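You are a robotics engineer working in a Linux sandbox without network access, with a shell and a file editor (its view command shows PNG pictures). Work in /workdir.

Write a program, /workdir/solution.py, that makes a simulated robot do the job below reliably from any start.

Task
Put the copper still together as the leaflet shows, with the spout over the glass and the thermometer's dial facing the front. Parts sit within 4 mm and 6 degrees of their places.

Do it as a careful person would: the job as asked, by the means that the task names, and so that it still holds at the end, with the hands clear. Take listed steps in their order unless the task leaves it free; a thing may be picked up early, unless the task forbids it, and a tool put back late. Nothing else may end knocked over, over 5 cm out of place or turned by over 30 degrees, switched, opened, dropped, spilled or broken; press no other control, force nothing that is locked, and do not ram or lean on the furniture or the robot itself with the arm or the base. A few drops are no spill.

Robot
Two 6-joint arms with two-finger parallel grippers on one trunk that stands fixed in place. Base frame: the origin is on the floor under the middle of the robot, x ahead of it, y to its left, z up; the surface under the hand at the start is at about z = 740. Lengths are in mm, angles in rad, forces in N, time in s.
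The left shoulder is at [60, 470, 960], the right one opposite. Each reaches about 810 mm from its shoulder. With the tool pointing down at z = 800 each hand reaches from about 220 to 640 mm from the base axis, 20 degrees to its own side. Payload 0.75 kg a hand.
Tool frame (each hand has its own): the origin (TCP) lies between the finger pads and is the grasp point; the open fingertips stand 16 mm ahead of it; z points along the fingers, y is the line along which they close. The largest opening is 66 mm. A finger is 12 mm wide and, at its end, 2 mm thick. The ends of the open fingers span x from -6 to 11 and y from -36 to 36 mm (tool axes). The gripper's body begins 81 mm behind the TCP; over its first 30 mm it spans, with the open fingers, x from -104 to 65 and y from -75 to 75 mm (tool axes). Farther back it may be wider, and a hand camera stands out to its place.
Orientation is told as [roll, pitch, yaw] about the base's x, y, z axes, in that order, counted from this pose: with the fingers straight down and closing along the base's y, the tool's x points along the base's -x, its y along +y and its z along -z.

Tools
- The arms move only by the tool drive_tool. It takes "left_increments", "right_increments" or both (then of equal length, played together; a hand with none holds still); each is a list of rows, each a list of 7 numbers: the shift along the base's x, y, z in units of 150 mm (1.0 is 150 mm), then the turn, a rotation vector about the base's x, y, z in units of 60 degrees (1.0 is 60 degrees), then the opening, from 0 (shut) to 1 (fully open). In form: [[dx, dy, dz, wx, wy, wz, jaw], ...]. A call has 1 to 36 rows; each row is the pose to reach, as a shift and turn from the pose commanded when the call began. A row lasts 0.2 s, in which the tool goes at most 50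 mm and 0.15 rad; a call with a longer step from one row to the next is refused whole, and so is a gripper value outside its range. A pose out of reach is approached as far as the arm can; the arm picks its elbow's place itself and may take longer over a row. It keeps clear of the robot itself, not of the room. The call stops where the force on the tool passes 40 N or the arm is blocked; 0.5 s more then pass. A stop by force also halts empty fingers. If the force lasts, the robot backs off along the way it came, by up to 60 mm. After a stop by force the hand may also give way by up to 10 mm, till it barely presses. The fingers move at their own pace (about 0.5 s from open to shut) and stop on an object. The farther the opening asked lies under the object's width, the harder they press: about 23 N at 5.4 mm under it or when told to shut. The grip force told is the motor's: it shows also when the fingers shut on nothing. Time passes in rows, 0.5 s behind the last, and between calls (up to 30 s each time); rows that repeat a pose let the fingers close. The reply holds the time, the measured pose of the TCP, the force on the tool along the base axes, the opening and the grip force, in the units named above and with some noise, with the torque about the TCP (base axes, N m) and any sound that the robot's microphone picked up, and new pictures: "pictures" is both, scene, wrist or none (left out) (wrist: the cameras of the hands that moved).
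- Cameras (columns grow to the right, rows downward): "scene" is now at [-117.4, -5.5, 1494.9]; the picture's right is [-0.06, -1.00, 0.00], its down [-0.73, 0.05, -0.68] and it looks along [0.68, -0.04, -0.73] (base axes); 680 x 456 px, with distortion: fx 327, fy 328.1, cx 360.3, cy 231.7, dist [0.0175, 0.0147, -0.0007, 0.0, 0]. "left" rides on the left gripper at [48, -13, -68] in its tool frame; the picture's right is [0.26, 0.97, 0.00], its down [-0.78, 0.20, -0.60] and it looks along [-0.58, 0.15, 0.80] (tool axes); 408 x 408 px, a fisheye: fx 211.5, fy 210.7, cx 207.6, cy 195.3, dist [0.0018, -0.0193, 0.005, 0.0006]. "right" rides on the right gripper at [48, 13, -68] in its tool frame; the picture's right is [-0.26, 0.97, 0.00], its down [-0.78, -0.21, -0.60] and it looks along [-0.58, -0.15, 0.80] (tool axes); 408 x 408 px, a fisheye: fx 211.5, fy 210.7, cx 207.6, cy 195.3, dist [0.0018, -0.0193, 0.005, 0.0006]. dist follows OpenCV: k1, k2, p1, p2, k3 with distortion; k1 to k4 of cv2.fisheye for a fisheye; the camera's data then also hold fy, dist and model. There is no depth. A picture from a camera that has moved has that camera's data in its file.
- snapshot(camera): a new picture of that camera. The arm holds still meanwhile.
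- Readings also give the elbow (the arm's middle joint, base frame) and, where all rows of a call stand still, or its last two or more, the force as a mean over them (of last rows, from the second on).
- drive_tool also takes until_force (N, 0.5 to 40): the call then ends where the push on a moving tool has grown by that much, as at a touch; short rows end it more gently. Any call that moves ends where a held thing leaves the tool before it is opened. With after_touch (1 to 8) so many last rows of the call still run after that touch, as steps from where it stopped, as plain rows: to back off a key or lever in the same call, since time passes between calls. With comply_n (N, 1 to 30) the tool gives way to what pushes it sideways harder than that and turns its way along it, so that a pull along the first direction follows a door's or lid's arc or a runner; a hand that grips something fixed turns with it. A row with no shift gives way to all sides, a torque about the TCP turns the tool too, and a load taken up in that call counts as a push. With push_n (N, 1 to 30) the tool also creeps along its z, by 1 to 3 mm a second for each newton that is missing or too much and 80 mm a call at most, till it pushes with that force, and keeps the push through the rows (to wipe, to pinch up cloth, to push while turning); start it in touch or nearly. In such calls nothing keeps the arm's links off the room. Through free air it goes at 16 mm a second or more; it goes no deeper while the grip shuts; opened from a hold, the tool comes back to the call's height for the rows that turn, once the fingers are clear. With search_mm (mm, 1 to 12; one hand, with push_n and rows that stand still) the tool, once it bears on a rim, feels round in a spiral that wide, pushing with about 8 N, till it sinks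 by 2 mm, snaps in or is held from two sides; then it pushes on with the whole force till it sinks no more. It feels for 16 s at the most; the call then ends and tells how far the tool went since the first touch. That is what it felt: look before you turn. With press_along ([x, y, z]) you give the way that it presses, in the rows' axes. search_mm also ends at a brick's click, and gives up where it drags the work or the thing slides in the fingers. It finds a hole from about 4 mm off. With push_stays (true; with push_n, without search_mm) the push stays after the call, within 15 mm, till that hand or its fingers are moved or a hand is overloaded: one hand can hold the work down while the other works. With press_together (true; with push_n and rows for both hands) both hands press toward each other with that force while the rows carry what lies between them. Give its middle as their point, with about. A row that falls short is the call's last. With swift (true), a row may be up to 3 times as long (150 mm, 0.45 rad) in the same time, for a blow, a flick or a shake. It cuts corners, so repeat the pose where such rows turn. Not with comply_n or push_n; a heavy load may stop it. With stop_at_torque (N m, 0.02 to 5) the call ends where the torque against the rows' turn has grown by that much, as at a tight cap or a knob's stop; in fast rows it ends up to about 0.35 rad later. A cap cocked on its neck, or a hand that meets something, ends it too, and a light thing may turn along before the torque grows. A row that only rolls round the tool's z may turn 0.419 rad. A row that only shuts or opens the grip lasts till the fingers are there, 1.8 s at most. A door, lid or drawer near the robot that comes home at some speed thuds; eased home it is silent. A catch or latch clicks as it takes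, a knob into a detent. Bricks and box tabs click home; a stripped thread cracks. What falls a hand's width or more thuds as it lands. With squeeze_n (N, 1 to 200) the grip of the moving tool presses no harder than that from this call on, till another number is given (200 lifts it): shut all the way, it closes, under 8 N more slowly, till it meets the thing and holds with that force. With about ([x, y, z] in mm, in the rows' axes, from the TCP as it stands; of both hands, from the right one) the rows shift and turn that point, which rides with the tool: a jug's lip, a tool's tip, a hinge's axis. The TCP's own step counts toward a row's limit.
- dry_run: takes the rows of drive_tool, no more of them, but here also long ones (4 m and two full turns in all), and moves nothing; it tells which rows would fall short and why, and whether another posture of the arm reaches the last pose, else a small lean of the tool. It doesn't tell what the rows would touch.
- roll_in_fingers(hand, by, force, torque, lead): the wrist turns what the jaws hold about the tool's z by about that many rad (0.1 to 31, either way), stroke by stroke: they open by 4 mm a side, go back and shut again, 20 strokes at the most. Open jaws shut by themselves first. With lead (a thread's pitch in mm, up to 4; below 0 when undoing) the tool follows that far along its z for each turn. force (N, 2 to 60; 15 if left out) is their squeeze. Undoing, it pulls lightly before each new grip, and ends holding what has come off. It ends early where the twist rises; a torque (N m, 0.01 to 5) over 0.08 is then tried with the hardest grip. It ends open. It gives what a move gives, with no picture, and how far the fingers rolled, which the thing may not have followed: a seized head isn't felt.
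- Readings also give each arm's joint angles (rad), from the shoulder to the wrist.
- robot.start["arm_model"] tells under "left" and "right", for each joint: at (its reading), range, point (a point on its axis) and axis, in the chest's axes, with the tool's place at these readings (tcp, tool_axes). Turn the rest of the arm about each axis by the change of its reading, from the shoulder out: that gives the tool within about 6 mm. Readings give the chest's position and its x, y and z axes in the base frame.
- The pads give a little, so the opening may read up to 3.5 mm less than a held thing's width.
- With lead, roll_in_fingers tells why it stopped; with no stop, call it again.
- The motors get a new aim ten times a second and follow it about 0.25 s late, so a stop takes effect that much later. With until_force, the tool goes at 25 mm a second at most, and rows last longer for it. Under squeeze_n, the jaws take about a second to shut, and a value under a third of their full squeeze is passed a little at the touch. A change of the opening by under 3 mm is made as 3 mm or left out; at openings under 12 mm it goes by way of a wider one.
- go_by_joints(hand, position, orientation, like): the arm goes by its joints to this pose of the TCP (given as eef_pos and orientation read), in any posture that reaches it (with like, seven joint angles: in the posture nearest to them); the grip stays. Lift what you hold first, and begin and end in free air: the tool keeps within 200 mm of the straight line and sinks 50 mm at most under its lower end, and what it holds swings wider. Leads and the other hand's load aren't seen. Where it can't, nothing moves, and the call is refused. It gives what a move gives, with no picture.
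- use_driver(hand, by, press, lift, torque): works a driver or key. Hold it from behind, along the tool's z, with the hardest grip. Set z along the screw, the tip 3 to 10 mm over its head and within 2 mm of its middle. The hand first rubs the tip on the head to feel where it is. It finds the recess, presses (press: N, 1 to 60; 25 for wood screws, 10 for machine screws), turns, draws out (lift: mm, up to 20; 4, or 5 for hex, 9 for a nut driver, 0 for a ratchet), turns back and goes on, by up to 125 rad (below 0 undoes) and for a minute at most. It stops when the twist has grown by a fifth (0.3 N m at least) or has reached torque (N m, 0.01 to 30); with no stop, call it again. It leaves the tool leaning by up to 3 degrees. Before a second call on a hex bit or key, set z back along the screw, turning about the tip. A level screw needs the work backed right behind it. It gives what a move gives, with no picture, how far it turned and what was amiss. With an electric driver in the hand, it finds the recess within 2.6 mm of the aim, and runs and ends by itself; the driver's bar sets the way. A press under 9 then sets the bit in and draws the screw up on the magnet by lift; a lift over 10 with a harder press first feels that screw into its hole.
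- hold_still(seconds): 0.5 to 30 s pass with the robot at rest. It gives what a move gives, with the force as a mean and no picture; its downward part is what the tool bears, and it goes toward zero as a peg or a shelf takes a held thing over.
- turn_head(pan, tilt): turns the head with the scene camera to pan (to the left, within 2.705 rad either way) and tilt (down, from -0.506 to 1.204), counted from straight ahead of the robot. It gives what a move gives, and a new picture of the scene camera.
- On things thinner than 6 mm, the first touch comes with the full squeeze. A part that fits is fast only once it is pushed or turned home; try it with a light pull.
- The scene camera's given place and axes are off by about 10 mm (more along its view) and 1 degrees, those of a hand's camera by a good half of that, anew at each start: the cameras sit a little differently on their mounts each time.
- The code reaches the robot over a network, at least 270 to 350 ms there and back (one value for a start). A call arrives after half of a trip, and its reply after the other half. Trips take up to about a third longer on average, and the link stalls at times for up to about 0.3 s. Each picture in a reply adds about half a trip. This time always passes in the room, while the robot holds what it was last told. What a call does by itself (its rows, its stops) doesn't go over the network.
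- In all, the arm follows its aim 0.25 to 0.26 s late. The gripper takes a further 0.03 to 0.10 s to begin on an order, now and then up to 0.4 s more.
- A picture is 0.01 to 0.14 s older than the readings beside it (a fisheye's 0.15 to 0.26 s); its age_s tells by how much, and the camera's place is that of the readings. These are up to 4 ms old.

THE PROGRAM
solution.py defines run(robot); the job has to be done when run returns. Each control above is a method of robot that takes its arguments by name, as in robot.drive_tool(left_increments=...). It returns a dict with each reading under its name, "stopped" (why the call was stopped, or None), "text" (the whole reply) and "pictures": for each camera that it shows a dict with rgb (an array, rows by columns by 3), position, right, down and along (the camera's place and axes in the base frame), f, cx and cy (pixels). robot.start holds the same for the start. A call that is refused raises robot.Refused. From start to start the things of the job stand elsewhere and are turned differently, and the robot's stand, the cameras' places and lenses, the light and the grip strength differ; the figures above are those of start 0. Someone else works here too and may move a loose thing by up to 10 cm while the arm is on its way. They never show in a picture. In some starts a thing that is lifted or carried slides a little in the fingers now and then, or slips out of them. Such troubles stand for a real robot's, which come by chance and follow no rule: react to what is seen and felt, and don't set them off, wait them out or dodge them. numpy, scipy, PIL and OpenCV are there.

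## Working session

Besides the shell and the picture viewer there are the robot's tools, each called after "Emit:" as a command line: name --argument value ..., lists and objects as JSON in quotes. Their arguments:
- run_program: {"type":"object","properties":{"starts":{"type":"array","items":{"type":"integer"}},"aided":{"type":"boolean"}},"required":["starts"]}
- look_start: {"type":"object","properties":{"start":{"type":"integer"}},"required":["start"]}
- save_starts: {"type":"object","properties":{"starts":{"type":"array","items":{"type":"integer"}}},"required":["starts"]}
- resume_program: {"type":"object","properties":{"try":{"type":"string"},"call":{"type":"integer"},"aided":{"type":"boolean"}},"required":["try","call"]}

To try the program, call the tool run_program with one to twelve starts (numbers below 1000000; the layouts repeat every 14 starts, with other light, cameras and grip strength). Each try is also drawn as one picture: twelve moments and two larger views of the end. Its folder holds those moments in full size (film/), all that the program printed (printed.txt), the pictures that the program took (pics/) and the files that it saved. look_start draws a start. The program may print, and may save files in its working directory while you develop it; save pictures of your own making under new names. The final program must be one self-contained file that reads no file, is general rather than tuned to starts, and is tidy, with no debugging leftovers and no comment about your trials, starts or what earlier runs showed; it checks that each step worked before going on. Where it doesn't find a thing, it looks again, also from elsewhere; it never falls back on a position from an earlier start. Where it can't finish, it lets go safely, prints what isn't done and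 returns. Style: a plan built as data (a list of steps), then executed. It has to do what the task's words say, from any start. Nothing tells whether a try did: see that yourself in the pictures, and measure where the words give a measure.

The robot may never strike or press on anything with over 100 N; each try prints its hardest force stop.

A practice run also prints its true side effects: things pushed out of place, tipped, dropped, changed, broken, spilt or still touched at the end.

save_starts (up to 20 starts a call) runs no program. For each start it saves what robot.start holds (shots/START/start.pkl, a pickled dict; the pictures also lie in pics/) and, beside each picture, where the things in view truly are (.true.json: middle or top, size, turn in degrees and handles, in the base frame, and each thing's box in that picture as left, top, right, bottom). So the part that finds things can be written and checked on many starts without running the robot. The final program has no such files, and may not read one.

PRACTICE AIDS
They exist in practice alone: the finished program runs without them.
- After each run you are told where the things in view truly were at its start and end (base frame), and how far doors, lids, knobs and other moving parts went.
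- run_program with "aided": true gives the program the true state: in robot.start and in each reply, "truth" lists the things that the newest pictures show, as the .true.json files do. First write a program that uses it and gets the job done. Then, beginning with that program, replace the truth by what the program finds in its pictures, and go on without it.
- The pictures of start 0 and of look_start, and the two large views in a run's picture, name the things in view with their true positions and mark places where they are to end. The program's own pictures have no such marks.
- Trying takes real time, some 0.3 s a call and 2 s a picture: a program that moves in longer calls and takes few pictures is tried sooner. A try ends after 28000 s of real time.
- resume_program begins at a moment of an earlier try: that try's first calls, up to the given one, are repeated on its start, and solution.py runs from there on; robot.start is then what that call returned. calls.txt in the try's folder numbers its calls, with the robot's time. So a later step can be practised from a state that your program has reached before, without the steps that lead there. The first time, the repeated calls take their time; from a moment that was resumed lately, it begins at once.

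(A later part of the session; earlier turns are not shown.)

```bash
cd /workdir/dev; cat j_act.py
```

```text
# ---------------------------------------------------------------- acting

PARKED = {hand: np.array([side * 0.6, 0, 1.45, 0, 1.65, side * 0.6]) for hand, side in zip(HANDS, (1, -1))}
SWEEP = [np.array([x, y, TABLE_Z]) for y in (450, 225, 0, -225, -450) for x in (760, 600, 400)]
DITHER = np.array([(0, 0), (0, 0), (2, 0), (-2, 0), (0, 2), (0, -2), (3.5, 0), (-3.5, 0), (0, 0)])  # along and across the view
PLAY = 1.2  # how far a part can be off the middle of its hole


class Hitch(Exception):
    """A move didn't work out as planned."""


class Worker:
    """Looks for parts, takes them and sets them down, checking each move in the pictures."""

    def __init__(self, robot):
        self.robot, self.world = robot, World(robot)
        self.parked, self.missing, self.confirmed = set(), set(), set()
        self.takings, self.seatings = collections.Counter(), collections.Counter()
        self.held_width, self.inspected = 0.0, False

    def shun_poses(self):
        """Makes the hands come from other sides to where they have just met a hitch."""
        for hand in set(HANDS) - self.parked:
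            self.world.shunned[hand].append(self.world.place(hand))

    def follow(self, hand, path, speed, free=True):
        world, arm, name = self.world, self.world.arms[hand], self.world.held(hand)
        self.parked.discard(hand)
        done = arm.follow(path, speed, free)
        world.sync(hand)
        if name and arm.width < 0.3 * self.held_width:
            world.drop(name)
            raise Hitch(f"the {name} has slipped out of the fingers")
        if not done and free:
            world.doubt_near(world.place(hand)[:3, 3], 80)
            raise Hitch(f"the {hand} arm was stopped")

    def travel(self, hand, joints):
        """Goes over everything to these joint angles; a load only sets off once it has truly risen."""
        world, loaded, path = self.world, self.world.held(hand), route(self.world, hand, joints)
        if path is None:
            raise Hitch(f"the {hand} arm has no free way")
        for _ in range(3):
            if loaded and world.grippers_at(hand, path[0])[2, 3] > world.place(hand)[2, 3] + 8:
                self.follow(hand, path[:1], 20.0)
        self.follow(hand, path, 26.0 if loaded else 42.0)

    def park(self, *hands):
        for hand in hands:
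            if hand not in self.parked:
                self.travel(hand, PARKED[hand])
                self.parked.add(hand)

    def reach(self, hand, gripper):
        """Brings the gripper to a pose, or as near as the arm can, with the other arm out of the way."""
        self.park(*(other for other in HANDS if other != hand))
        self.travel(hand, nearest_joints(self.world, hand, gripper))

    def glide(self, hand, grippers, speed, free):
        """Goes through these poses, or as near as the arm can."""
        joints = self.world.arms[hand].joints
        path = joints + np.cumsum(wrap(np.diff([joints, *drawn_in(self.world, hand, np.array(grippers), 603.0)], axis=0)), 0)
        self.follow(hand, np.clip(path, JOINT_LOW - 0.04, JOINT_HIGH + 0.04), speed, free)

    def nudge(self, hand, gripper, speed=10.0, free=True, via=None):
        """A short move, straight or by way of another pose."""
        here = self.world.place(hand) if via is None else via
        count = int(np.max(np.divide(gap(here, gripper), (30, 0.2)))) + 1
        self.glide(hand, [blend(here, gripper, k / count) for k in range(via is None, count + 1)], speed, free)

    def view(self, point, distance, tried, facing=(), floor=SAFE_HEIGHT):
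        """Puts a hand's camera where it sees the point, from another side than those tried; returns the hand, if one can."""
        for hand, gripper in viewpoints(self.world, point, distance, floor, tried, facing):
            if has_way(self.world, hand, gripper):
                self.reach(hand, gripper)
                self.open_wide(hand)
                tried.append(self.world.place(f"{hand} camera")[:3, 3])
                return hand
        return None

    def open_wide(self, hand):
        if self.world.arms[hand].opening < MAX_OPENING:
            self.world.arms[hand].set_jaws(MAX_OPENING)

    def survey(self):
        """Finds the parts from above, and learns where each hand's camera and fingers truly are."""
        world = self.world
        for hand in HANDS:
            self.follow(hand, [PARKED[hand]], 42.0)
        self.parked.update(HANDS)
        self.robot.turn_head(pan=0.0, tilt=0.75)
        world.overview([name for name in KIT if name != "thermometer"])
        for hand, side in zip(HANDS, (1, -1)):
            for x, y, lean in ((360, 130, 10), (500, 250, 25), (400, 400, 0)):
                turn = rot_z(np.arctan2(side * (y - 470), x - 60)) @ rot_y(-lean * DEG)
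                self.reach(hand, pose((x, side * y, TABLE_Z + 210), turn @ FINGERS_DOWN))
                if x == 360:
                    world.find_fingers(hand, [self.finger_view(hand, opening) for opening in (12.0, 38.0, MAX_OPENING)])
                world.arms[hand].set_jaws(15.0 if x == 500 else MAX_OPENING)
                world.look(hand)

    def finger_view(self, hand, opening):
        self.world.arms[hand].set_jaws(opening)
        return self.world.snapshot(hand), self.world.shape(hand)

    def account(self, *needed):
        """Makes sure where everything is, and insists on the needed parts."""
        for name in KIT:
            if name != "leaflet" and self.world.trust.get(name) != SURE and (name in needed or name not in self.missing):
                if not self.locate(name):
                    self.missing.add(name)
                    if name in needed:
                        raise Hitch(f"the {name} can't be found")

    def floor(self, name):
        """How low a hand may go for a look: low only when it is known where everything else is."""
        return 50 if all(self.world.trust.get(other) == SURE for other in KIT if other not in (name, "leaflet")) else SAFE_HEIGHT

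    def locate(self, name):
        """Looks for a part where it was last seen or has its perch, then with the head's camera, then all over the table."""
        world, refuted = self.world, []
        if name in world.trust and world.roofed(name):
            world.trust[name] = SURE
            return True
        likely = [world.centre(name)] if name in world.trust else []
        likely += [world.perch(name)[:3, 3]] if world.perch(name) is not None else []
        world.album = []
        if name in world.trust and self.confirm(name):
            return True
        sweep = sorted(SWEEP, key=lambda spot: np.linalg.norm(spot - likely[0])) if likely else SWEEP
        for spot in likely + ([] if name == "thermometer" else [None] * 3) + sweep:
            if spot is None:
                self.park(*HANDS)
                found = world.overview([name], refuted)
            else:
                spot, world.album = np.r_[spot[:2], TABLE_Z], []
                hand = self.view(spot, 190, [], floor=self.floor(name))
                if hand is None:
                    continue
                world.look(hand)
                found = world.find(world.picture, name, spot, 190, refuted)
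            if found:
                refuted.append(world.centre(name))
                if self.confirm(name):
                    return True
        return False

    def confirm(self, name):
        """Looks at a part from near until two views agree on its pose, and forgets it if they don't."""
        world, part, tried, misses = self.world, KIT[name], [], 0
        if world.frames.parent[name] == "base":
            world.frames.loosen(name, variance(1.5, 2))
        while len(tried) < 8 and misses < 2:
            before, centre, known = world.place(name), world.centre(name), world.trust[name] > ROUGH
            facing = [before[:3, :3] @ part.telltale] if part.telltale and known and len(tried) % 4 < 2 else ()
            if name == "thermometer" and (world.dial_odds <= 1 or world.frames.parent[name]):
                facing = np.outer((1, -1), before[:3, int(world.dial_odds <= 1 or len(tried) % 2)])
            hand = self.view(centre, 60 + 0.7 * part.shape.radius, tried, facing, self.floor(name) if known else SAFE_HEIGHT)
            if hand is None:
                break
            seen, seated = name in world.look(hand, name), world.stacked(name)
            if not (seen and seated):
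                seen = world.find(world.picture, name, centre, 130)
            far, turn = gap(before, part.likest(world.place(name), before))
            note(f"    confirm {name}: seen {seen} moved {far:.1f} {turn / DEG:.1f} settled {seen and world.settled(name)}", err(name, world.place(name)))  # DEV
            if seen and known and far < 5 and turn < 8 * DEG and world.settled(name) and len(tried) > seated:
                world.trust[name] = SURE
                self.confirmed.add(name)
                return True
            misses += not seen or (far > 40 and len(tried) > 2)
        world.forget(name)
        return False

    def approach(self, name, hand, grip, opening, swivel, tries):
        """Brings the fingers to a part by sight; returns the pose that they are to find it in."""
        world, arm, planned = self.world, self.world.arms[hand], self.world.place(name)

        def target():
            place = KIT[name].likest(world.place(name), planned)
            far, turn = gap(place, planned)
            if far > 12 or turn > 10 * DEG:
                raise Hitch(f"the {name} has moved")
            return swivelled(place, swivel)

        self.reach(hand, backed(target() @ grip, STANDOFF))
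        arm.set_jaws(opening)
        for back in (28, *[0] * tries):
            if name not in world.look(hand, name):
                world.doubt(name)
                self.nudge(hand, backed(world.place(hand), APPROACH - back))
                raise Hitch(f"the {name} isn't where it was")
            gripper = backed(target() @ grip, back)
            far, turn = gap(world.place(hand), gripper)
            note(f"    approach {back}: off {far:.1f} mm {turn / DEG:.1f} deg", untwist(inverse(gripper) @ world.place(hand))[:3])  # DEV
            if not back and (arm.propped or far < 2.5 and turn < 2 * DEG):
                break
            self.nudge(hand, gripper, 10.0, back > 0 or far > 15)
        for _ in range(4):
            if arm.propped:
                note("    propped", arm.reply[f"{hand}_contact_force"])  # DEV
                self.nudge(hand, backed(world.place(hand), 0.7), 4.0, False)
        world.touched.add(name)
        self.confirmed, self.inspected = set(), False
        return target()

    def push(self, name, hand, start, stroke):
        """Puts the fingertips behind a part and pushes it along the table."""
        world = self.world
        place = self.approach(name, hand, start, PUSHING, 0.0, 1)
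        world.frames.put(name, None, shifted(place, 0.7 * stroke), variance(30, 30))
        world.doubt(name, level=ROUGH)
        note("    behind", (world.place(hand) - place @ start)[:3, 3], world.arms[hand].reply[f"{hand}_contact_force"])  # DEV
        self.nudge(hand, shifted(place @ start, stroke), 6.0, False)
        note("    pushed", (world.place(hand) - shifted(place @ start, stroke))[:3, 3], world.arms[hand].reply[f"{hand}_contact_force"])  # DEV
        self.nudge(hand, backed(shifted(world.place(hand), -8 * unit(stroke))), 8.0)

    def take(self, name, hand, grip, width, swivel):
        """Grips a part as planned."""
        world, arm = self.world, self.world.arms[hand]
        place = self.approach(name, hand, grip, opening_for(width, TAKING), swivel, 4)
        arm.set_jaws(0)
        world.sync(hand)
        hold = inverse(world.place(hand)) @ place
        hold[1, 3] -= carry(hold, grip[:3, 3])[1]
        note(f"    closed: width {arm.width:.1f} of {width}, grip off", untwist(inverse(grip) @ inverse(hold)) / (1, 1, 1, DEG, DEG, DEG))  # DEV
        if not max(width - 6.5, 0.3) < arm.width < width + 4:
            world.doubt(name)
            arm.set_jaws(opening_for(width, TAKING))
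            self.nudge(hand, backed(world.place(hand)))
            raise Hitch(f"the fingers missed the {name}")
        self.held_width = arm.width
        self.takings[name] += 1
        world.frames.put(name, hand, hold, told_in(inverse(hold) @ PINCH, variance(1.2, 2.5 + abs(swivel) / DEG / 3)))

    def lift(self, hand):
        """Raises the held part till it hangs clear, however it swings in the fingers."""
        world, name = self.world, self.world.held(hand)
        start = world.lowest(name)
        for _ in range(4):
            self.nudge(hand, shifted(world.place(hand), LOW_CARRY * UP), 8.0)
            self.watch(hand)
            if world.lowest(name) > start + LOW_CARRY / 2:
                break

    def watch(self, hand, *near):
        """Looks at the held part and at the things that it is to meet, and makes sure that it is still held."""
        world, name = self.world, self.world.held(hand)
        world.look(hand, name, *near)
        if name in world.picture.missed:
            raise Hitch(f"the {name} doesn't show in the fingers")

    def awaits(self, station):
        """Whether a part's place shows where it is expected; the head's camera looks if the load hides it from the hand's."""
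        world = self.world

        def shown():
            return any(name in KIT and (name in station.near or world.frames.parent[name] in station.near) for name in world.picture.seen)

        if world.picture.missed & (set(station.near) - {"trivet"}):
            return False
        if station.near and not shown():
            world.overview([])
        return not station.near or shown()

    def holding(self, hand, station, height, aside=0.0):
        """The gripper's pose that has the held part that high over its place."""
        return shifted(station.place(self.world), height * UP + aside) @ self.world.frames.between(hand, self.world.held(hand))

    def steer(self, hand, station, height, aside, speed, free, via=None):
        """Moves the held part to that height over its place and looks; tells how far it is off sideways, and how high."""
        world, name, gripper = self.world, self.world.held(hand), self.holding(hand, station, height, aside)
        if gap(world.place(hand), gripper)[1] > 25 * DEG or not within_reach(world, hand, gripper):
            raise Hitch(f"the {name} has slid in the fingers")
        self.nudge(hand, gripper, speed, free, via)
        if not free:
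            world.jostle(*station.near)
        self.watch(hand, *station.near)
        note("    to", height, aside, "off", (world.place(name) - station.place(world))[:3, 3], world.arms[hand].reply[f"{hand}_contact_force"], dev_seat(name))  # DEV
        return station.miss(world, shifted(world.place(name), -aside))

    def set_down(self, hand, station):
        """Lowers the held part into its place, tries again a little aside where it catches, and lets go."""
        world, name, entry = self.world, self.world.held(hand), station.entry
        note("  to", station.parent, station.local[:3, 3], round(heading(station.local) / DEG))  # DEV
        self.reach(hand, self.holding(hand, station, entry + HOVER))
        self.watch(hand, *station.near)
        sight, shown = unit((world.place(name) - world.place(f"{hand} camera"))[:3, 3] * (1, 1, 0)), self.awaits(station)
        for attempt, aside in enumerate(DITHER @ [sight, np.cross(UP, sight)]):
            for _ in range(5):
                askew = gap(world.place(name), station.place(world))[1] > 6 * DEG
                sideways, high = self.steer(hand, station, entry + (HOVER if askew else 6), aside, 10.0, True)
                shown = shown or self.awaits(station)
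                if not shown or sideways < 2.5 and abs(high - entry - 6) < 4:
                    break
            if not shown:
                break
            via = self.holding(hand, station, entry + 2, aside)
            if entry > 8:
                sideways, high = self.steer(hand, station, entry - 6, aside, 4.0, False, via)
                via = None
            for press in (PRESS, 2.5 * PRESS) if entry <= 8 or high < entry - 2.5 else ():
                sideways, high = self.steer(hand, station, -press, aside, 4.0, False, via)
                if high < max(2.8 + 0.4 * attempt, entry / 2 * (press > PRESS)) and (sideways < 5 or not entry):
                    return self.let_go(hand, station)
                if high > entry - 2.5 and sideways > 1.5:
                    break
                via = None
            self.nudge(hand, shifted(world.place(hand), (0, 0, entry + 6 - high)), 5.0)
        world.doubt(*station.near)
        raise Hitch(f"the {name} doesn't go into its place")

    def ease(self, hand, station):
        """Stands a part that is loose in its hole upright on its foot, so that nothing tips it when it is let go."""
        self.world.arms[hand].set_jaws(0, LIGHT_SQUEEZE)
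        for attempt in range(8):
            sideways, high = self.steer(hand, station, -REST, 0.0, 4.0, False)
            note(f"    ease {sideways:.2f} {high:.1f}", dev_seat("thermometer"))  # DEV
            if sideways < 0.6 + 0.1 * attempt and high < 0.8 + 0.2 * attempt:
                break

    def let_go(self, hand, station):
        """Opens the fingers, backs off and sees how the part has settled."""
        world, arm, name = self.world, self.world.arms[hand], self.world.held(hand)
        if station.loose:
            self.ease(hand, station)
            arm.set_jaws(opening_for(arm.width + 2, TAKING), LIGHT_SQUEEZE)
        else:
            arm.set_jaws(opening_for(arm.width + 2, LEAVING))
        note("    opened", dev_seat(name))  # DEV
        self.seatings[name] += station.parent == "base"
        place, goal = world.place(name), station.place(world)
        aside = (place - goal)[:3, 3] * (1, 1, 0)
        aside = unit(aside) * min(np.linalg.norm(aside), PLAY) if station.entry else aside
        place = pose(goal[:3, 3] + aside, turn_onto(place[:3, :3] @ goal[2, :3], UP) @ place[:3, :3])
        cov = on_table(KIT[name], place, 1.2, 1.5) + variance(0.3, 2.5 if name == "thermometer" else 0.8)
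        world.frames.put(name, station.parent, inverse(world.place(station.parent)) @ place, cov)
        self.nudge(hand, backed(world.place(hand)), 8.0)
        world.jostle(*station.near)
        if name not in world.look(hand, name, *station.near) or station.loose or KIT[name].telltale and not world.turn_shows(name):
            world.doubt(name)
        note("    released", dev_seat(name))  # DEV

    def turn_in_place(self, name, goal):
        """Turns a part that stands loose in its hole toward the goal, and stands it up."""
        world, plan = self.world, Moves(self.world, name).twist(goal)
        if plan is None:
            world.doubt(name)
            raise Hitch(f"no hand can turn the {name}")
        (hand, *choice), stations = plan
        self.take(name, hand, *choice)
        self.watch(hand, *goal.near)
        self.glide(hand, [self.holding(hand, station, 1.0) for station in stations], 10.0, False)
        self.watch(hand, *goal.near)
        self.let_go(hand, stations[-1])

    def bring(self, name, goals, stopovers=list):
        """Moves a part to one of its goals or to a stopover on the way there, or else makes room for a grip."""
        world = self.world
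        moves, hand = Moves(world, name, goals, stopovers), world.frames.parent[name]
        if hand not in HANDS:
            choice = moves.first_grip()
            if choice is None and (blocker := moves.blocker()):
                return self.bring(blocker, table_stations(world, blocker, name))
            if choice is None and (push := moves.push()):
                return self.push(name, *push)
            if choice is None:
                world.doubt(name, level=ROUGH)
                raise Hitch(f"no hand can move the {name}")
            hand = choice[0]
            self.take(name, *choice)
            self.lift(hand)
        station = moves.destination(hand, self.takings[name])
        if station is None:
            world.doubt(name)
            raise Hitch(f"the {name} can't be set down in this grip")
        self.set_down(hand, station)

    def put_away(self):
        """Sets down on the table whatever a hand holds."""
        world = self.world
        for hand in HANDS:
            name = world.held(hand)
            if name:
                world.look(hand, name)
            if name and name not in world.picture.missed:
                station = Moves(world, name, table_stations(world, name)).destination(hand)
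                if station:
                    self.set_down(hand, station)
            if world.held(hand):
                self.lower_blindly(hand)

    def lower_blindly(self, hand):
        """Takes a part that is held in an unknown way down to a free spot on the table, and lets go there."""
        world, name = self.world, self.world.held(hand)
        gripper = world.place(hand)
        spots, cramp = free_spots(world, name)
        spot = spots[np.argmin(np.linalg.norm(spots - gripper[:3, 3], axis=1) + 3 * cramp)]
        lowest = min(world.lowest(name), gripper[2, 3] - 25)
        gripper = shifted(gripper, (*(spot - world.centre(name))[:2], TABLE_Z - lowest))
        self.reach(hand, shifted(gripper, (0, 0, 2 * LOW_CARRY)))
        self.nudge(hand, gripper, 4.0, False)
        world.drop(name)
        self.open_wide(hand)
        self.nudge(hand, backed(world.place(hand)), 8.0)
```

```bash
cd /workdir/dev; cat h_world.py
```

```text
# ---------------------------------------------------------------- what the robot knows

ROUGH, SEEN, SURE = range(3)  # how well a part's pose is known
DIAL_MARKS = 0.06  # unevenness of the light on a face from which it counts as the dial
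PERCHES = {"pipe": pose((-27.5, 0, 12)), "thermometer": pose((94, 0, 46.5))}  # in the holder
WELL = pose((-40, 0, 116))  # the thermometer's place in the pipe


def on_table(part, place, shift, turn):
    """Covariance of a part's pose when it may lie anywhere near, but flat on the table."""
    spin = 0 if part.symmetry == ROUND and place[2, 2] > 0.99 else turn
    return told_in(pose(rot=place[:3, :3].T), variance((shift, shift, 0.3), (0.2, 0.2, spin)))


class World:
    """The arms, the cameras and the parts, with their poses kept up to date from pictures."""

    def __init__(self, robot):
        self.robot, self.frames = robot, Frames()
        self.arms = {hand: Arm(robot, hand) for hand in HANDS}
        self.mounts, self.synced, self.trust = {}, {}, {}
        self.table, self.picture, self.touched = None, None, set()
        self.shunned = {hand: [] for hand in HANDS}  # poses of each gripper at which something went wrong
        self.album, self.lead, self.dial_odds = [], 0.0, 0.0  # the views of the thermometer, and what they tell
        self.frames.put("scene camera", None, np.eye(4), variance((8, 8, 12), 1.0))
        for hand, arm in self.arms.items():
            chain = [(f"{hand} stand", variance(6, 0.6))]
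            chain += [(f"{hand} joint {k}", variance(0, 2.2 * np.eye(3)[axis])) for k, (_, axis) in enumerate(JOINTS)]
            chain += [(f"{hand} flange", variance(3, 1.5)), (hand, SWAY), (f"{hand} camera", MOUNT)]
            for (name, cov), parent in zip(chain, [None] + [name for name, _ in chain]):
                self.frames.put(name, parent, np.eye(4), cov)
            self.mounts[hand] = inverse(arm.tool) @ Picture(robot.start["pictures"][hand]).told
            self.frames.given[f"{hand} stand"] = pose(SHOULDER[hand])
            self.frames.given[f"{hand} flange"] = pose(FINGERS_AT + (0, 0, WRIST_TO_TCP))
            self.frames.given[f"{hand} camera"] = pose(-FINGERS_AT) @ self.mounts[hand]
            self.synced[hand] = arm.joints
            self.sync(hand)

    def place(self, name):
        return self.frames.place(name)

    def parts(self):
        return [name for name in KIT if name in self.trust]

    def centre(self, name):
        return carry(self.place(name), KIT[name].shape.centre)

    def lowest(self, name):
        return carry(self.place(name), KIT[name].coarse)[:, 2].min()

    def held(self, hand):
        return next((name for name in self.parts() if self.frames.parent[name] == hand), None)

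    def sync(self, hand):
        joints = self.arms[hand].joints
        self.frames.fade(hand, np.exp(-np.abs(joints - self.synced[hand]).max() / 0.4), SWAY)
        self.synced[hand] = joints
        for k, angle in enumerate(joints):
            self.frames.given[f"{hand} joint {k}"] = link(k, angle)

    def calibration(self, hand):
        """What lies before and behind the nominal arm, and the offsets of its joints."""
        own = self.frames.own
        before = self.place(f"{hand} stand") @ pose(-SHOULDER[hand])
        behind = pose(FINGERS_AT) @ own[f"{hand} flange"] @ own[hand]
        return before, behind, np.array([rot_log(own[f"{hand} joint {k}"][:3, :3]).sum() for k in range(6)])

    def joints_for(self, hand, grippers):
        before, behind, offsets = self.calibration(hand)
        return joints_for(hand, inverse(before) @ grippers @ inverse(behind)) - offsets

    def grippers_at(self, hand, path):
        before, behind, offsets = self.calibration(hand)
        return before @ tool_at(hand, path + offsets) @ behind

    def shape(self, name):
        return jaws(round(4 * self.arms[name].width) / 4) if name in HANDS else KIT[name].shape

    def bodies(self, eye, but=None):
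        """The posed shapes that may show in a camera."""
        bodies = [(self.shape(name), self.place(name)) for name in (*self.parts(), *HANDS) if name != but]
        return bodies + [(PLATFORM, np.eye(4))] + [(PALM, self.place(hand)) for hand in HANDS if eye != f"{hand} camera"]

    def obstacles(self, but=None):
        things = [(KIT[name].shape, self.place(name)) for name in self.parts() if name != but]
        return things + [(PLATFORM, np.eye(4))]

    def snapshot(self, camera):
        reply = self.robot.snapshot(camera=camera)
        picture = Picture(reply["pictures"][camera])
        picture.eye, picture.seen, picture.missed, self.picture = f"{camera} camera", {}, set(), picture
        if camera in HANDS:
            self.arms[camera].joints = joints_for(camera, picture.told @ inverse(self.mounts[camera]))
            self.sync(camera)
        else:
            self.frames.given[picture.eye] = picture.told
        dev_shot(self, picture, reply)  # DEV
        return picture

    def fit(self, picture, name, looseness=0.0, start=None):
        cov = self.frames.spread(name, picture.eye) + looseness
        others = self.bodies(picture.eye, name)
        return Fit(picture, self.place(picture.eye), self.shape(name), others, self.place(name), cov, start)

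    def accept(self, picture, name, fit):
        dev_fit(self, picture, name, fit)  # DEV
        self.frames.update(name, picture.eye, inverse(self.place(picture.eye)) @ fit.place, fit.weight, fit.pull)
        picture.seen[name] = fit
        if name == "thermometer" and picture.fisheye:
            self.read_dial(picture)

    def track(self, picture, name, may_jump=False):
        """Corrects a pose from the picture, and notes in it whether the thing showed where it was expected."""
        fit, held = self.fit(picture, name), self.frames.parent[name] in HANDS
        if may_jump and (held or fit.support < 0.55 or fit.surprise > MOST_SURPRISE):
            jump = variance(4, 6) if KIT[name].pinches else on_table(KIT[name], self.place(name), 5, 3)
            jump = self.slip(name, 4, 7) if held else jump
            loose = self.fit(picture, name, jump)
            if loose.support > max(fit.support + (0.08 if held else 0.15), FIRM_SUPPORT) or fit.surprise > MOST_SURPRISE:
                note("      jump", name, f"{fit.support:.2f} {fit.surprise:.1f} -> {loose.support:.2f}", untwist(inverse(self.place(name)) @ loose.place) / (1, 1, 1, DEG, DEG, DEG))  # DEV
                self.frames.loosen(name, jump)
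                fit = loose
        if fit.support > GOOD_SUPPORT and fit.surprise < MOST_SURPRISE:
            spun = may_jump and KIT[name].axis is not None and (held or KIT[name].telltale) and self.spin(picture, name, fit)
            return self.accept(picture, name, spun or fit)
        dev_miss(self, picture, name, fit)  # DEV
        if fit.count > (20 if held else 80) and picture.fisheye and not POOR_SUPPORT < fit.support <= GOOD_SUPPORT:
            picture.missed.add(name)

    def find_fingers(self, hand, views):
        """Learns where a hand's camera sits from pictures of its fingers, each paired with their shape at that time."""
        eye = f"{hand} camera"

        def fits(place, cov):
            return [Fit(picture, self.place(eye), shape, [], place, cov) for picture, shape in views]

        starts = [self.place(hand) @ pose(shift) for shift in itertools.product((-10, 0, 10), repeat=3)]
        found = sorted((fit for start in starts for fit in fits(start, variance(5, 0.3))), key=lambda fit: -fit.support)
        best = max((fit.place for fit in found[:36]), key=lambda place: sum(fit.support for fit in fits(place, variance(0.7, 0.1))))
        note("      fingers", [round(fit.support, 2) for fit in fits(best, variance(0.7, 0.1))], untwist(inverse(self.place(hand)) @ best) / (1, 1, 1, DEG, DEG, DEG))  # DEV
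        self.frames.put(eye, hand, inverse(best @ self.frames.given[eye]) @ self.place(eye), variance(1.5, 0.6), self.frames.given[eye])

    def spin(self, picture, name, fit):
        """Looks for the spout, handles, well or stem of a part of which only the body shows; returns a better fit, if there is one."""
        axis, camera, others = KIT[name].axis, self.place(picture.eye), self.bodies(picture.eye, name)
        if fit.turn_votes(axis) > (-1.5 if name == "thermometer" else TURN_VOTES):
            return None
        places = [fit.place @ axis @ pose(rot=rot_z(a)) @ inverse(axis) for a in np.arange(-48, 49, 8) * DEG]
        best = max((Fit(picture, camera, KIT[name].shape, others, place, told_in(axis, variance(0.3, (0.4, 0.4, 4)))) for place in places),
                   key=lambda trial: trial.turn_votes(axis))
        if DEVS["verbose"]: note("      spin?", name, f"{fit.turn_votes(axis):.1f} -> {best.turn_votes(axis):.1f}", untwist(inverse(self.place(name)) @ best.place)[3:] / DEG)  # DEV
        if best.turn_votes(axis) < max(fit.turn_votes(axis) + 5, TURN_VOTES) or best.support < fit.support - 0.03:
            return None
        note("      spin", name, f"{fit.turn_votes(axis):.1f} -> {best.turn_votes(axis):.1f}", untwist(inverse(self.place(name)) @ best.place) / (1, 1, 1, DEG, DEG, DEG))  # DEV
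        self.frames.restart(name, inverse(self.place(name)) @ best.place, told_in(axis, variance(0.5, (1, 1, 5))))
        return best

    def slip(self, name, shift, turn):
        """Covariance of a held part's pose when it shifts and turns that much where it is pinched."""
        return told_in(self.frames.between(self.frames.parent[name], name) @ PINCH, variance(shift, turn))

    def swing(self, picture, name):
        """Looks for a held part that has swung round between the fingers."""
        hand = self.frames.parent[name]
        pinch, camera, others = self.place(hand) @ PINCH, self.place(picture.eye), self.bodies(picture.eye, name)
        places = [pinch @ pose(rot=rot_y(a)) @ inverse(pinch) @ self.place(name) for a in np.arange(-108, 109, 12) * DEG]
        fit = max((Fit(picture, camera, KIT[name].shape, others, place, self.slip(name, 5, 6)) for place in places),
                  key=lambda fit: fit.support * min(fit.count, 60))
        note("      swing", name, f"{fit.support:.2f}", untwist(inverse(self.place(name)) @ fit.place) / (1, 1, 1, DEG, DEG, DEG))  # DEV
        if fit.support > FIRM_SUPPORT:
            self.frames.put(name, hand, inverse(self.place(hand)) @ fit.place, self.slip(name, 5, 6))
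            self.accept(picture, name, fit)
            picture.missed.discard(name)

    def perch(self, name):
        """The place that the holder has for a part, if any."""
        return self.place("holder") @ PERCHES[name] if name in PERCHES and "holder" in self.trust else None

    def perched(self, name):
        return self.perch(name) is not None and gap(self.perch(name), self.place(name))[0] < 10

    def stacked(self, name):
        """Whether a part sits on the base, or is the base with parts on it."""
        return any(self.frames.parent[other] == "base" for other in (self.parts() if name == "base" else [name]))

    def possible(self, name, place):
        """Whether the table or the holder can bear a part in this pose. The leaflet faces the robot; a laden base isn't turned round."""
        if name == "leaflet":
            return place[0, 0] > 0.5
        if name == "base" and self.stacked(name):
            return gap(place, self.place(name))[1] < 90 * DEG
        if self.perch(name) is None or self.fallen(name):
            return True
        if carry(place, KIT[name].cloud)[:, 2].min() > TABLE_Z + 6:
            return np.linalg.norm((self.perch(name) - place)[:2, 3]) < 22
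        return np.any(np.abs(carry(inverse(self.place("holder")), place[:3, 3]))[:2] > (117, 32))

    def fallen(self, name):
        """Whether a part may have tipped over or come to lie on something."""
        return name in self.touched and len(KIT[name].pinches) > 0

    def search(self, picture, name, area, rests, loose, refuted, bearers=()):
        """The likeliest pose of a part in the area: its merit, the pose before the fit, its covariance and the fit."""
        part, camera, others = KIT[name], self.place(picture.eye), self.bodies(picture.eye, name)
        search = Search(picture, camera, others, self.table, part, area, carry(rests[0], part.shape.centre)[2])
        found = [(score, place) for score, place in search.candidates(rests, 3 if loose else 6, refuted, bearers)
                 if self.possible(name, place)]
        top = max([score for score, _ in found], default=0)

        def examine(place):
            cov = variance(15, 12) if loose else on_table(part, place, 30, 15)
            self.frames.put("guess", None, place, cov)
            fit = Fit(picture, camera, part.shape, others, place, self.frames.spread("guess", picture.eye), place)
            merit = fit.support + (0.4 if picture.fisheye else 1.0) * search.slide(fit.place, 0)[0] / top
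            dev_trial(name, merit, place, fit)  # DEV
            return merit, place, cov, fit

        trials = [examine(place) for score, place in found[:20 if loose else 10] if score > max(0.3 * top, 0)]
        if trials and part.symmetry != ROUND and part.pinches and not loose:
            _, place, _, fit = max(trials, key=lambda trial: trial[0])
            for _, spun in search.spins(fit.place):
                trials.append(examine(pose((*spun[:2, 3], place[2, 3]), rot_z(heading(spun @ inverse(place))) @ place[:3, :3])))
        return max(trials, key=lambda trial: trial[0], default=None)

    def search_faint(self, picture, area, refuted):
        """Like `search`, for the thermometer, whose edges only stand out over several pictures."""
        part, picture.camera, picture.others = KIT["thermometer"], self.place(picture.eye), self.bodies(picture.eye, "thermometer")
        self.album = [*self.album[-5:], picture]
        charts = [Chart(view, view.camera, view.others, self.table, area, TABLE_Z + 12, 3) for view in self.album]
        spots = charts[0].spots(sum(chart.roundness(view) for chart, view in zip(charts, self.album)), 17, 6, refuted)
        starts = [shifted(part.rests[k], (*spot, 0)) for spot in spots for k in (0, 1, 3)]
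        hosts = {"holder": PERCHES["thermometer"], "thermometer": np.eye(4)} | ({"pipe": WELL} if "thermometer" in self.touched else {})
        starts += [self.place(name) @ local for name, local in hosts.items() if self.trust.get(name)]
        place, count, rival = poll(self.album, part, starts or part.rests[:1], self.obstacles("thermometer"))
        self.lead, cov = count - rival, variance(2, 5) if "thermometer" in self.touched else on_table(part, place, 2, 8)
        self.frames.put("guess", None, place, cov)
        note(f"      poll {len(self.album)} views {count:.0f}/{rival:.0f}", err("thermometer", place))  # DEV
        return count, place, cov, Fit(picture, picture.camera, part.shape, picture.others, place, self.frames.spread("guess", picture.eye), place)

    def find(self, picture, name, centre=None, reach=0.0, refuted=()):
        """Searches the table, or the area round `centre`, for a part and tracks it; tells whether it showed."""
        part, area = KIT[name], self.table if centre is None else centre[:2] + np.array([[-reach], [reach]])
        fallen, faint = self.fallen(name), name == "thermometer"
        aloft = fallen and centre is not None and centre[2] > TABLE_Z + 75
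        bearers = self.obstacles(name) if fallen and not aloft else ()
        if faint:
            best = self.search_faint(picture, area, refuted)
        else:
            perched = [shifted(part.rests[0], PERCHES[name][:3, 3] * UP)] if self.perch(name) is not None else []
            rests = part.rests if fallen else part.rests[:1]
            best = None if aloft else self.search(picture, name, area, rests + perched, False, refuted, bearers)
        if fallen and (best is None or best[3].support < (0.5 if faint else 0.8)):
            rests = [shifted(rest, UP * (centre[2] - carry(rest, part.shape.centre)[2] if aloft else 6)) for rest in part.tumbles]
            other = self.search(picture, name, area, rests, True, refuted, bearers)
            if best is None or other and other[3].support > best[3].support + 0.1 and other[3].votes > best[3].votes:
                best = other
        if best is None or best[3].support < (GOOD_SUPPORT if faint else FIRM_SUPPORT if picture.fisheye else GOOD_SUPPORT / 3):
            return False
        _, place, cov, fit = best
        alike = part.likest(fit.place, self.place(name)) if name in self.trust else None
        near = alike is not None and np.all(np.less(gap(alike, self.place(name)), (6, 20 * DEG) if faint else (40, 30 * DEG)))
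        again = self.fit(picture, name, start=alike) if near else picture.seen.get(name)
        if again and (near or not fit.shows_turn):
            holds = again.surprise < MOST_SURPRISE and again.support > fit.support - (0.15 if faint or not near else 0.04)
        else:
            holds = again and fallen and again.votes > fit.votes
        if not holds:
            self.forget(name)
            self.frames.put(name, None, place, cov)
            self.accept(picture, name, fit)
        elif name not in picture.seen:
            self.accept(picture, name, again)
        self.trust[name] = max(self.trust.get(name, ROUGH), SEEN if picture.fisheye else ROUGH)
        return True

    def turn_shows(self, name):
        part, fit = KIT[name], self.picture.seen.get(name)
        return bool(fit) and (part.symmetry == ROUND or fit.shows_turn and not (part.telltale and fit.turn_votes(part.axis) < TURN_VOTES))

    def settled(self, name):
        """Whether the newest picture leaves no doubt about which way a part is turned."""
        turns = np.diag(self.frames.spread(name, self.picture.eye))[3:5 if KIT[name].symmetry == ROUND else 6]
        if name == "thermometer":
            plain = self.dial_odds > 1 and (self.frames.parent[name] or len(self.album) > (2 if self.lead > 6 else 4))
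            turns = turns[2:] if self.frames.parent[name] else turns
        else:
            plain = self.turn_shows(name)
        return plain and turns.max() < ((1.5 if self.frames.parent[name] else 4) * DEG) ** 2

    def roofed(self, name):
        """Whether a part stands under the pot, where it hardly shows and can't get away."""
        if name not in ("burner", "trivet") or self.frames.parent[name] != "base" or not self.trust.get("pot"):
            return False
        over = self.place("pot")[:3, 3] - self.place(name)[:3, 3]
        return np.hypot(*over[:2]) < 20 and over[2] > 30

    def doubt(self, *names, level=SEEN):
        for name in names:
            if name in self.trust and not self.roofed(name):
                self.trust[name] = min(self.trust[name], SEEN if self.frames.parent[name] else level)

    def doubt_near(self, point, reach):
        near = [name for name in self.parts() if name != "leaflet" and self.frames.parent[name] not in HANDS
                and np.linalg.norm((self.centre(name) - point)[:2]) < reach + KIT[name].shape.radius]
        self.doubt(*near)
        self.touched.update(near)

    def forget(self, name):
        self.trust.pop(name, None)
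        if name == "thermometer":
            self.dial_odds = 0.0

    def drop(self, name):
        """Reckons with a part having fallen straight down from where it was last known to be."""
        place, falls = self.place(name), np.arange(0, max(self.lowest(name) - TABLE_Z, 0) + 2, 2.0)
        room = room_at(carry(place, KIT[name].coarse) - falls[:, None, None] * UP, 0, self.obstacles(name))
        self.forget(name)
        self.frames.put(name, None, shifted(place, -falls[np.argmax(room < 2)] * UP), variance(100, 90))
        self.trust[name] = ROUGH
        self.doubt_near(self.centre(name), 120)

    def jostle(self, *names):
        """Allows for these things having shifted a little at a touch."""
        for name in set(names):
            self.frames.loosen(name, variance(0.3, 0.3) if KIT[name].pinches else on_table(KIT[name], self.place(name), 0.5, 0.2) / 2)

    def pin_stem(self):
        """Turns the estimate of a thermometer that stands in the well about its middle, till the stem is in the well too."""
        if not (self.trust.get("thermometer") and self.trust.get("pipe")):
            return
        middle, foot = carry(self.frames.between("thermometer", "pipe"), (0, 0, 0)), carry(WELL, (0, 0, -29))
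        turn = turn_onto(UP, -carry(self.frames.between("pipe", "thermometer"), foot))
        if np.abs(middle - WELL[:3, 3]).max() < 5 and turn[2, 2] > np.cos(14 * DEG):
            self.frames.own["thermometer"] = self.frames.own["thermometer"] @ pose(rot=turn)

    def read_dial(self, picture):
        """Tells the thermometer's dial from its plain back by the marks on it, and turns the estimate to suit."""
        camera, place = self.place(picture.eye), self.place("thermometer")
        eye = carry(inverse(place), camera[:3, 3])
        x, z = np.mgrid[-13:13.1, -13:13.1].reshape(2, -1)
        face = np.c_[x, np.full(len(x), 5.6 * np.sign(eye[1])), z][np.hypot(x, z) < 13.2]
        pixels, rays = picture.project(carry(inverse(camera) @ place, face)), carry(place, face) - camera[:3, 3]
        depth = cast_all(self.bodies(picture.eye, "thermometer"), camera[:3, 3], unit(rays))[0]
        shown = picture.inside(pixels) & (depth > np.linalg.norm(rays, axis=1))
        size = shown.mean() * abs(unit(eye)[1]) * (150 / np.linalg.norm(eye)) ** 2
        if shown.mean() < 0.9 or abs(unit(eye)[1]) < 0.35 or size < 0.25:
            return
        light = np.log(picture.sample(pixels[shown])[:, 1] + 14)
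        trend = np.c_[face[shown], face[shown] ** 2]
        marks = np.std(light - trend @ np.linalg.lstsq(trend, light, rcond=None)[0])
        self.dial_odds += np.clip(2 * np.log(marks / DIAL_MARKS), -1.5, 1.5) * -np.sign(eye[1])
        note(f"      dial marks {marks:.3f} size {size:.2f} side {np.sign(eye[1])} odds {self.dial_odds:.1f}", dev_side(self, picture))  # DEV
        if self.dial_odds < 0:
            self.frames.respin("thermometer", pose(rot=rot_z(np.pi)))
            self.dial_odds *= -1

    def prominence(self, picture, name):
        """How large a part shows in a picture, roughly."""
        points = carry(self.frames.between(name, picture.eye), KIT[name].coarse)
        shown = picture.inside(picture.project(points), 12).mean()
        return shown, np.sqrt(shown) * KIT[name].shape.radius / np.linalg.norm(points, axis=1).mean()

    def look(self, hand, *focus):
        """Takes a picture with a hand's camera and corrects all that shows in it; returns the names of those things.
        The things in `focus` may have jumped, but of those that sit on the base only the first."""
        picture, held = self.snapshot(hand), self.held(hand)
        if held:
            self.frames.loosen(held, self.slip(held, 0.3, 0.5))
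            self.track(picture, held, True)
            if held not in picture.seen:
                self.swing(picture, held)
        elif (fit := self.fit(picture, hand)).support > FINGER_SUPPORT and fit.surprise < MOST_SURPRISE:
            self.accept(picture, hand, fit)
        sizes = {name: self.prominence(picture, name) for name in self.parts() if name not in ("leaflet", held)}
        for name in sorted(sizes, key=lambda name: -sizes[name][1]):
            shown, size = sizes[name]
            if self.trust[name] > ROUGH and (size > 0.09 or name in focus):
                self.track(picture, name, name in (focus[:1] if self.frames.parent[name] == "base" else focus))
                if name in picture.missed and (shown > 0.9 or name in focus):
                    self.doubt(name)
            elif name not in (*self.touched, *focus, "thermometer") and shown > (0.85 if KIT[name].pinches else 0.55) and size > 0.12:
                self.find(picture, name, self.centre(name), 60)
        self.pin_stem()
        dev_looked(self, picture, picture.seen, focus)  # DEV
        return picture.seen

    def overview(self, names, refuted=()):
        """Roughly places these parts from a picture of the whole table; returns those that showed."""
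        picture = self.snapshot("scene")
        if self.table is None:
            self.table = table_corners(picture, self.place(picture.eye))
        for name in self.parts():
            if self.trust[name] == SURE and self.frames.parent[name] not in HANDS:
                self.track(picture, name)
        found = []
        for name in names:
            perch = None if name in self.touched or refuted else self.perch(name)
            if self.find(picture, name, None if perch is None else perch[:3, 3], 40, refuted):
                found.append(name)
        dev_looked(self, picture, picture.seen, list(names))  # DEV
        return found
```

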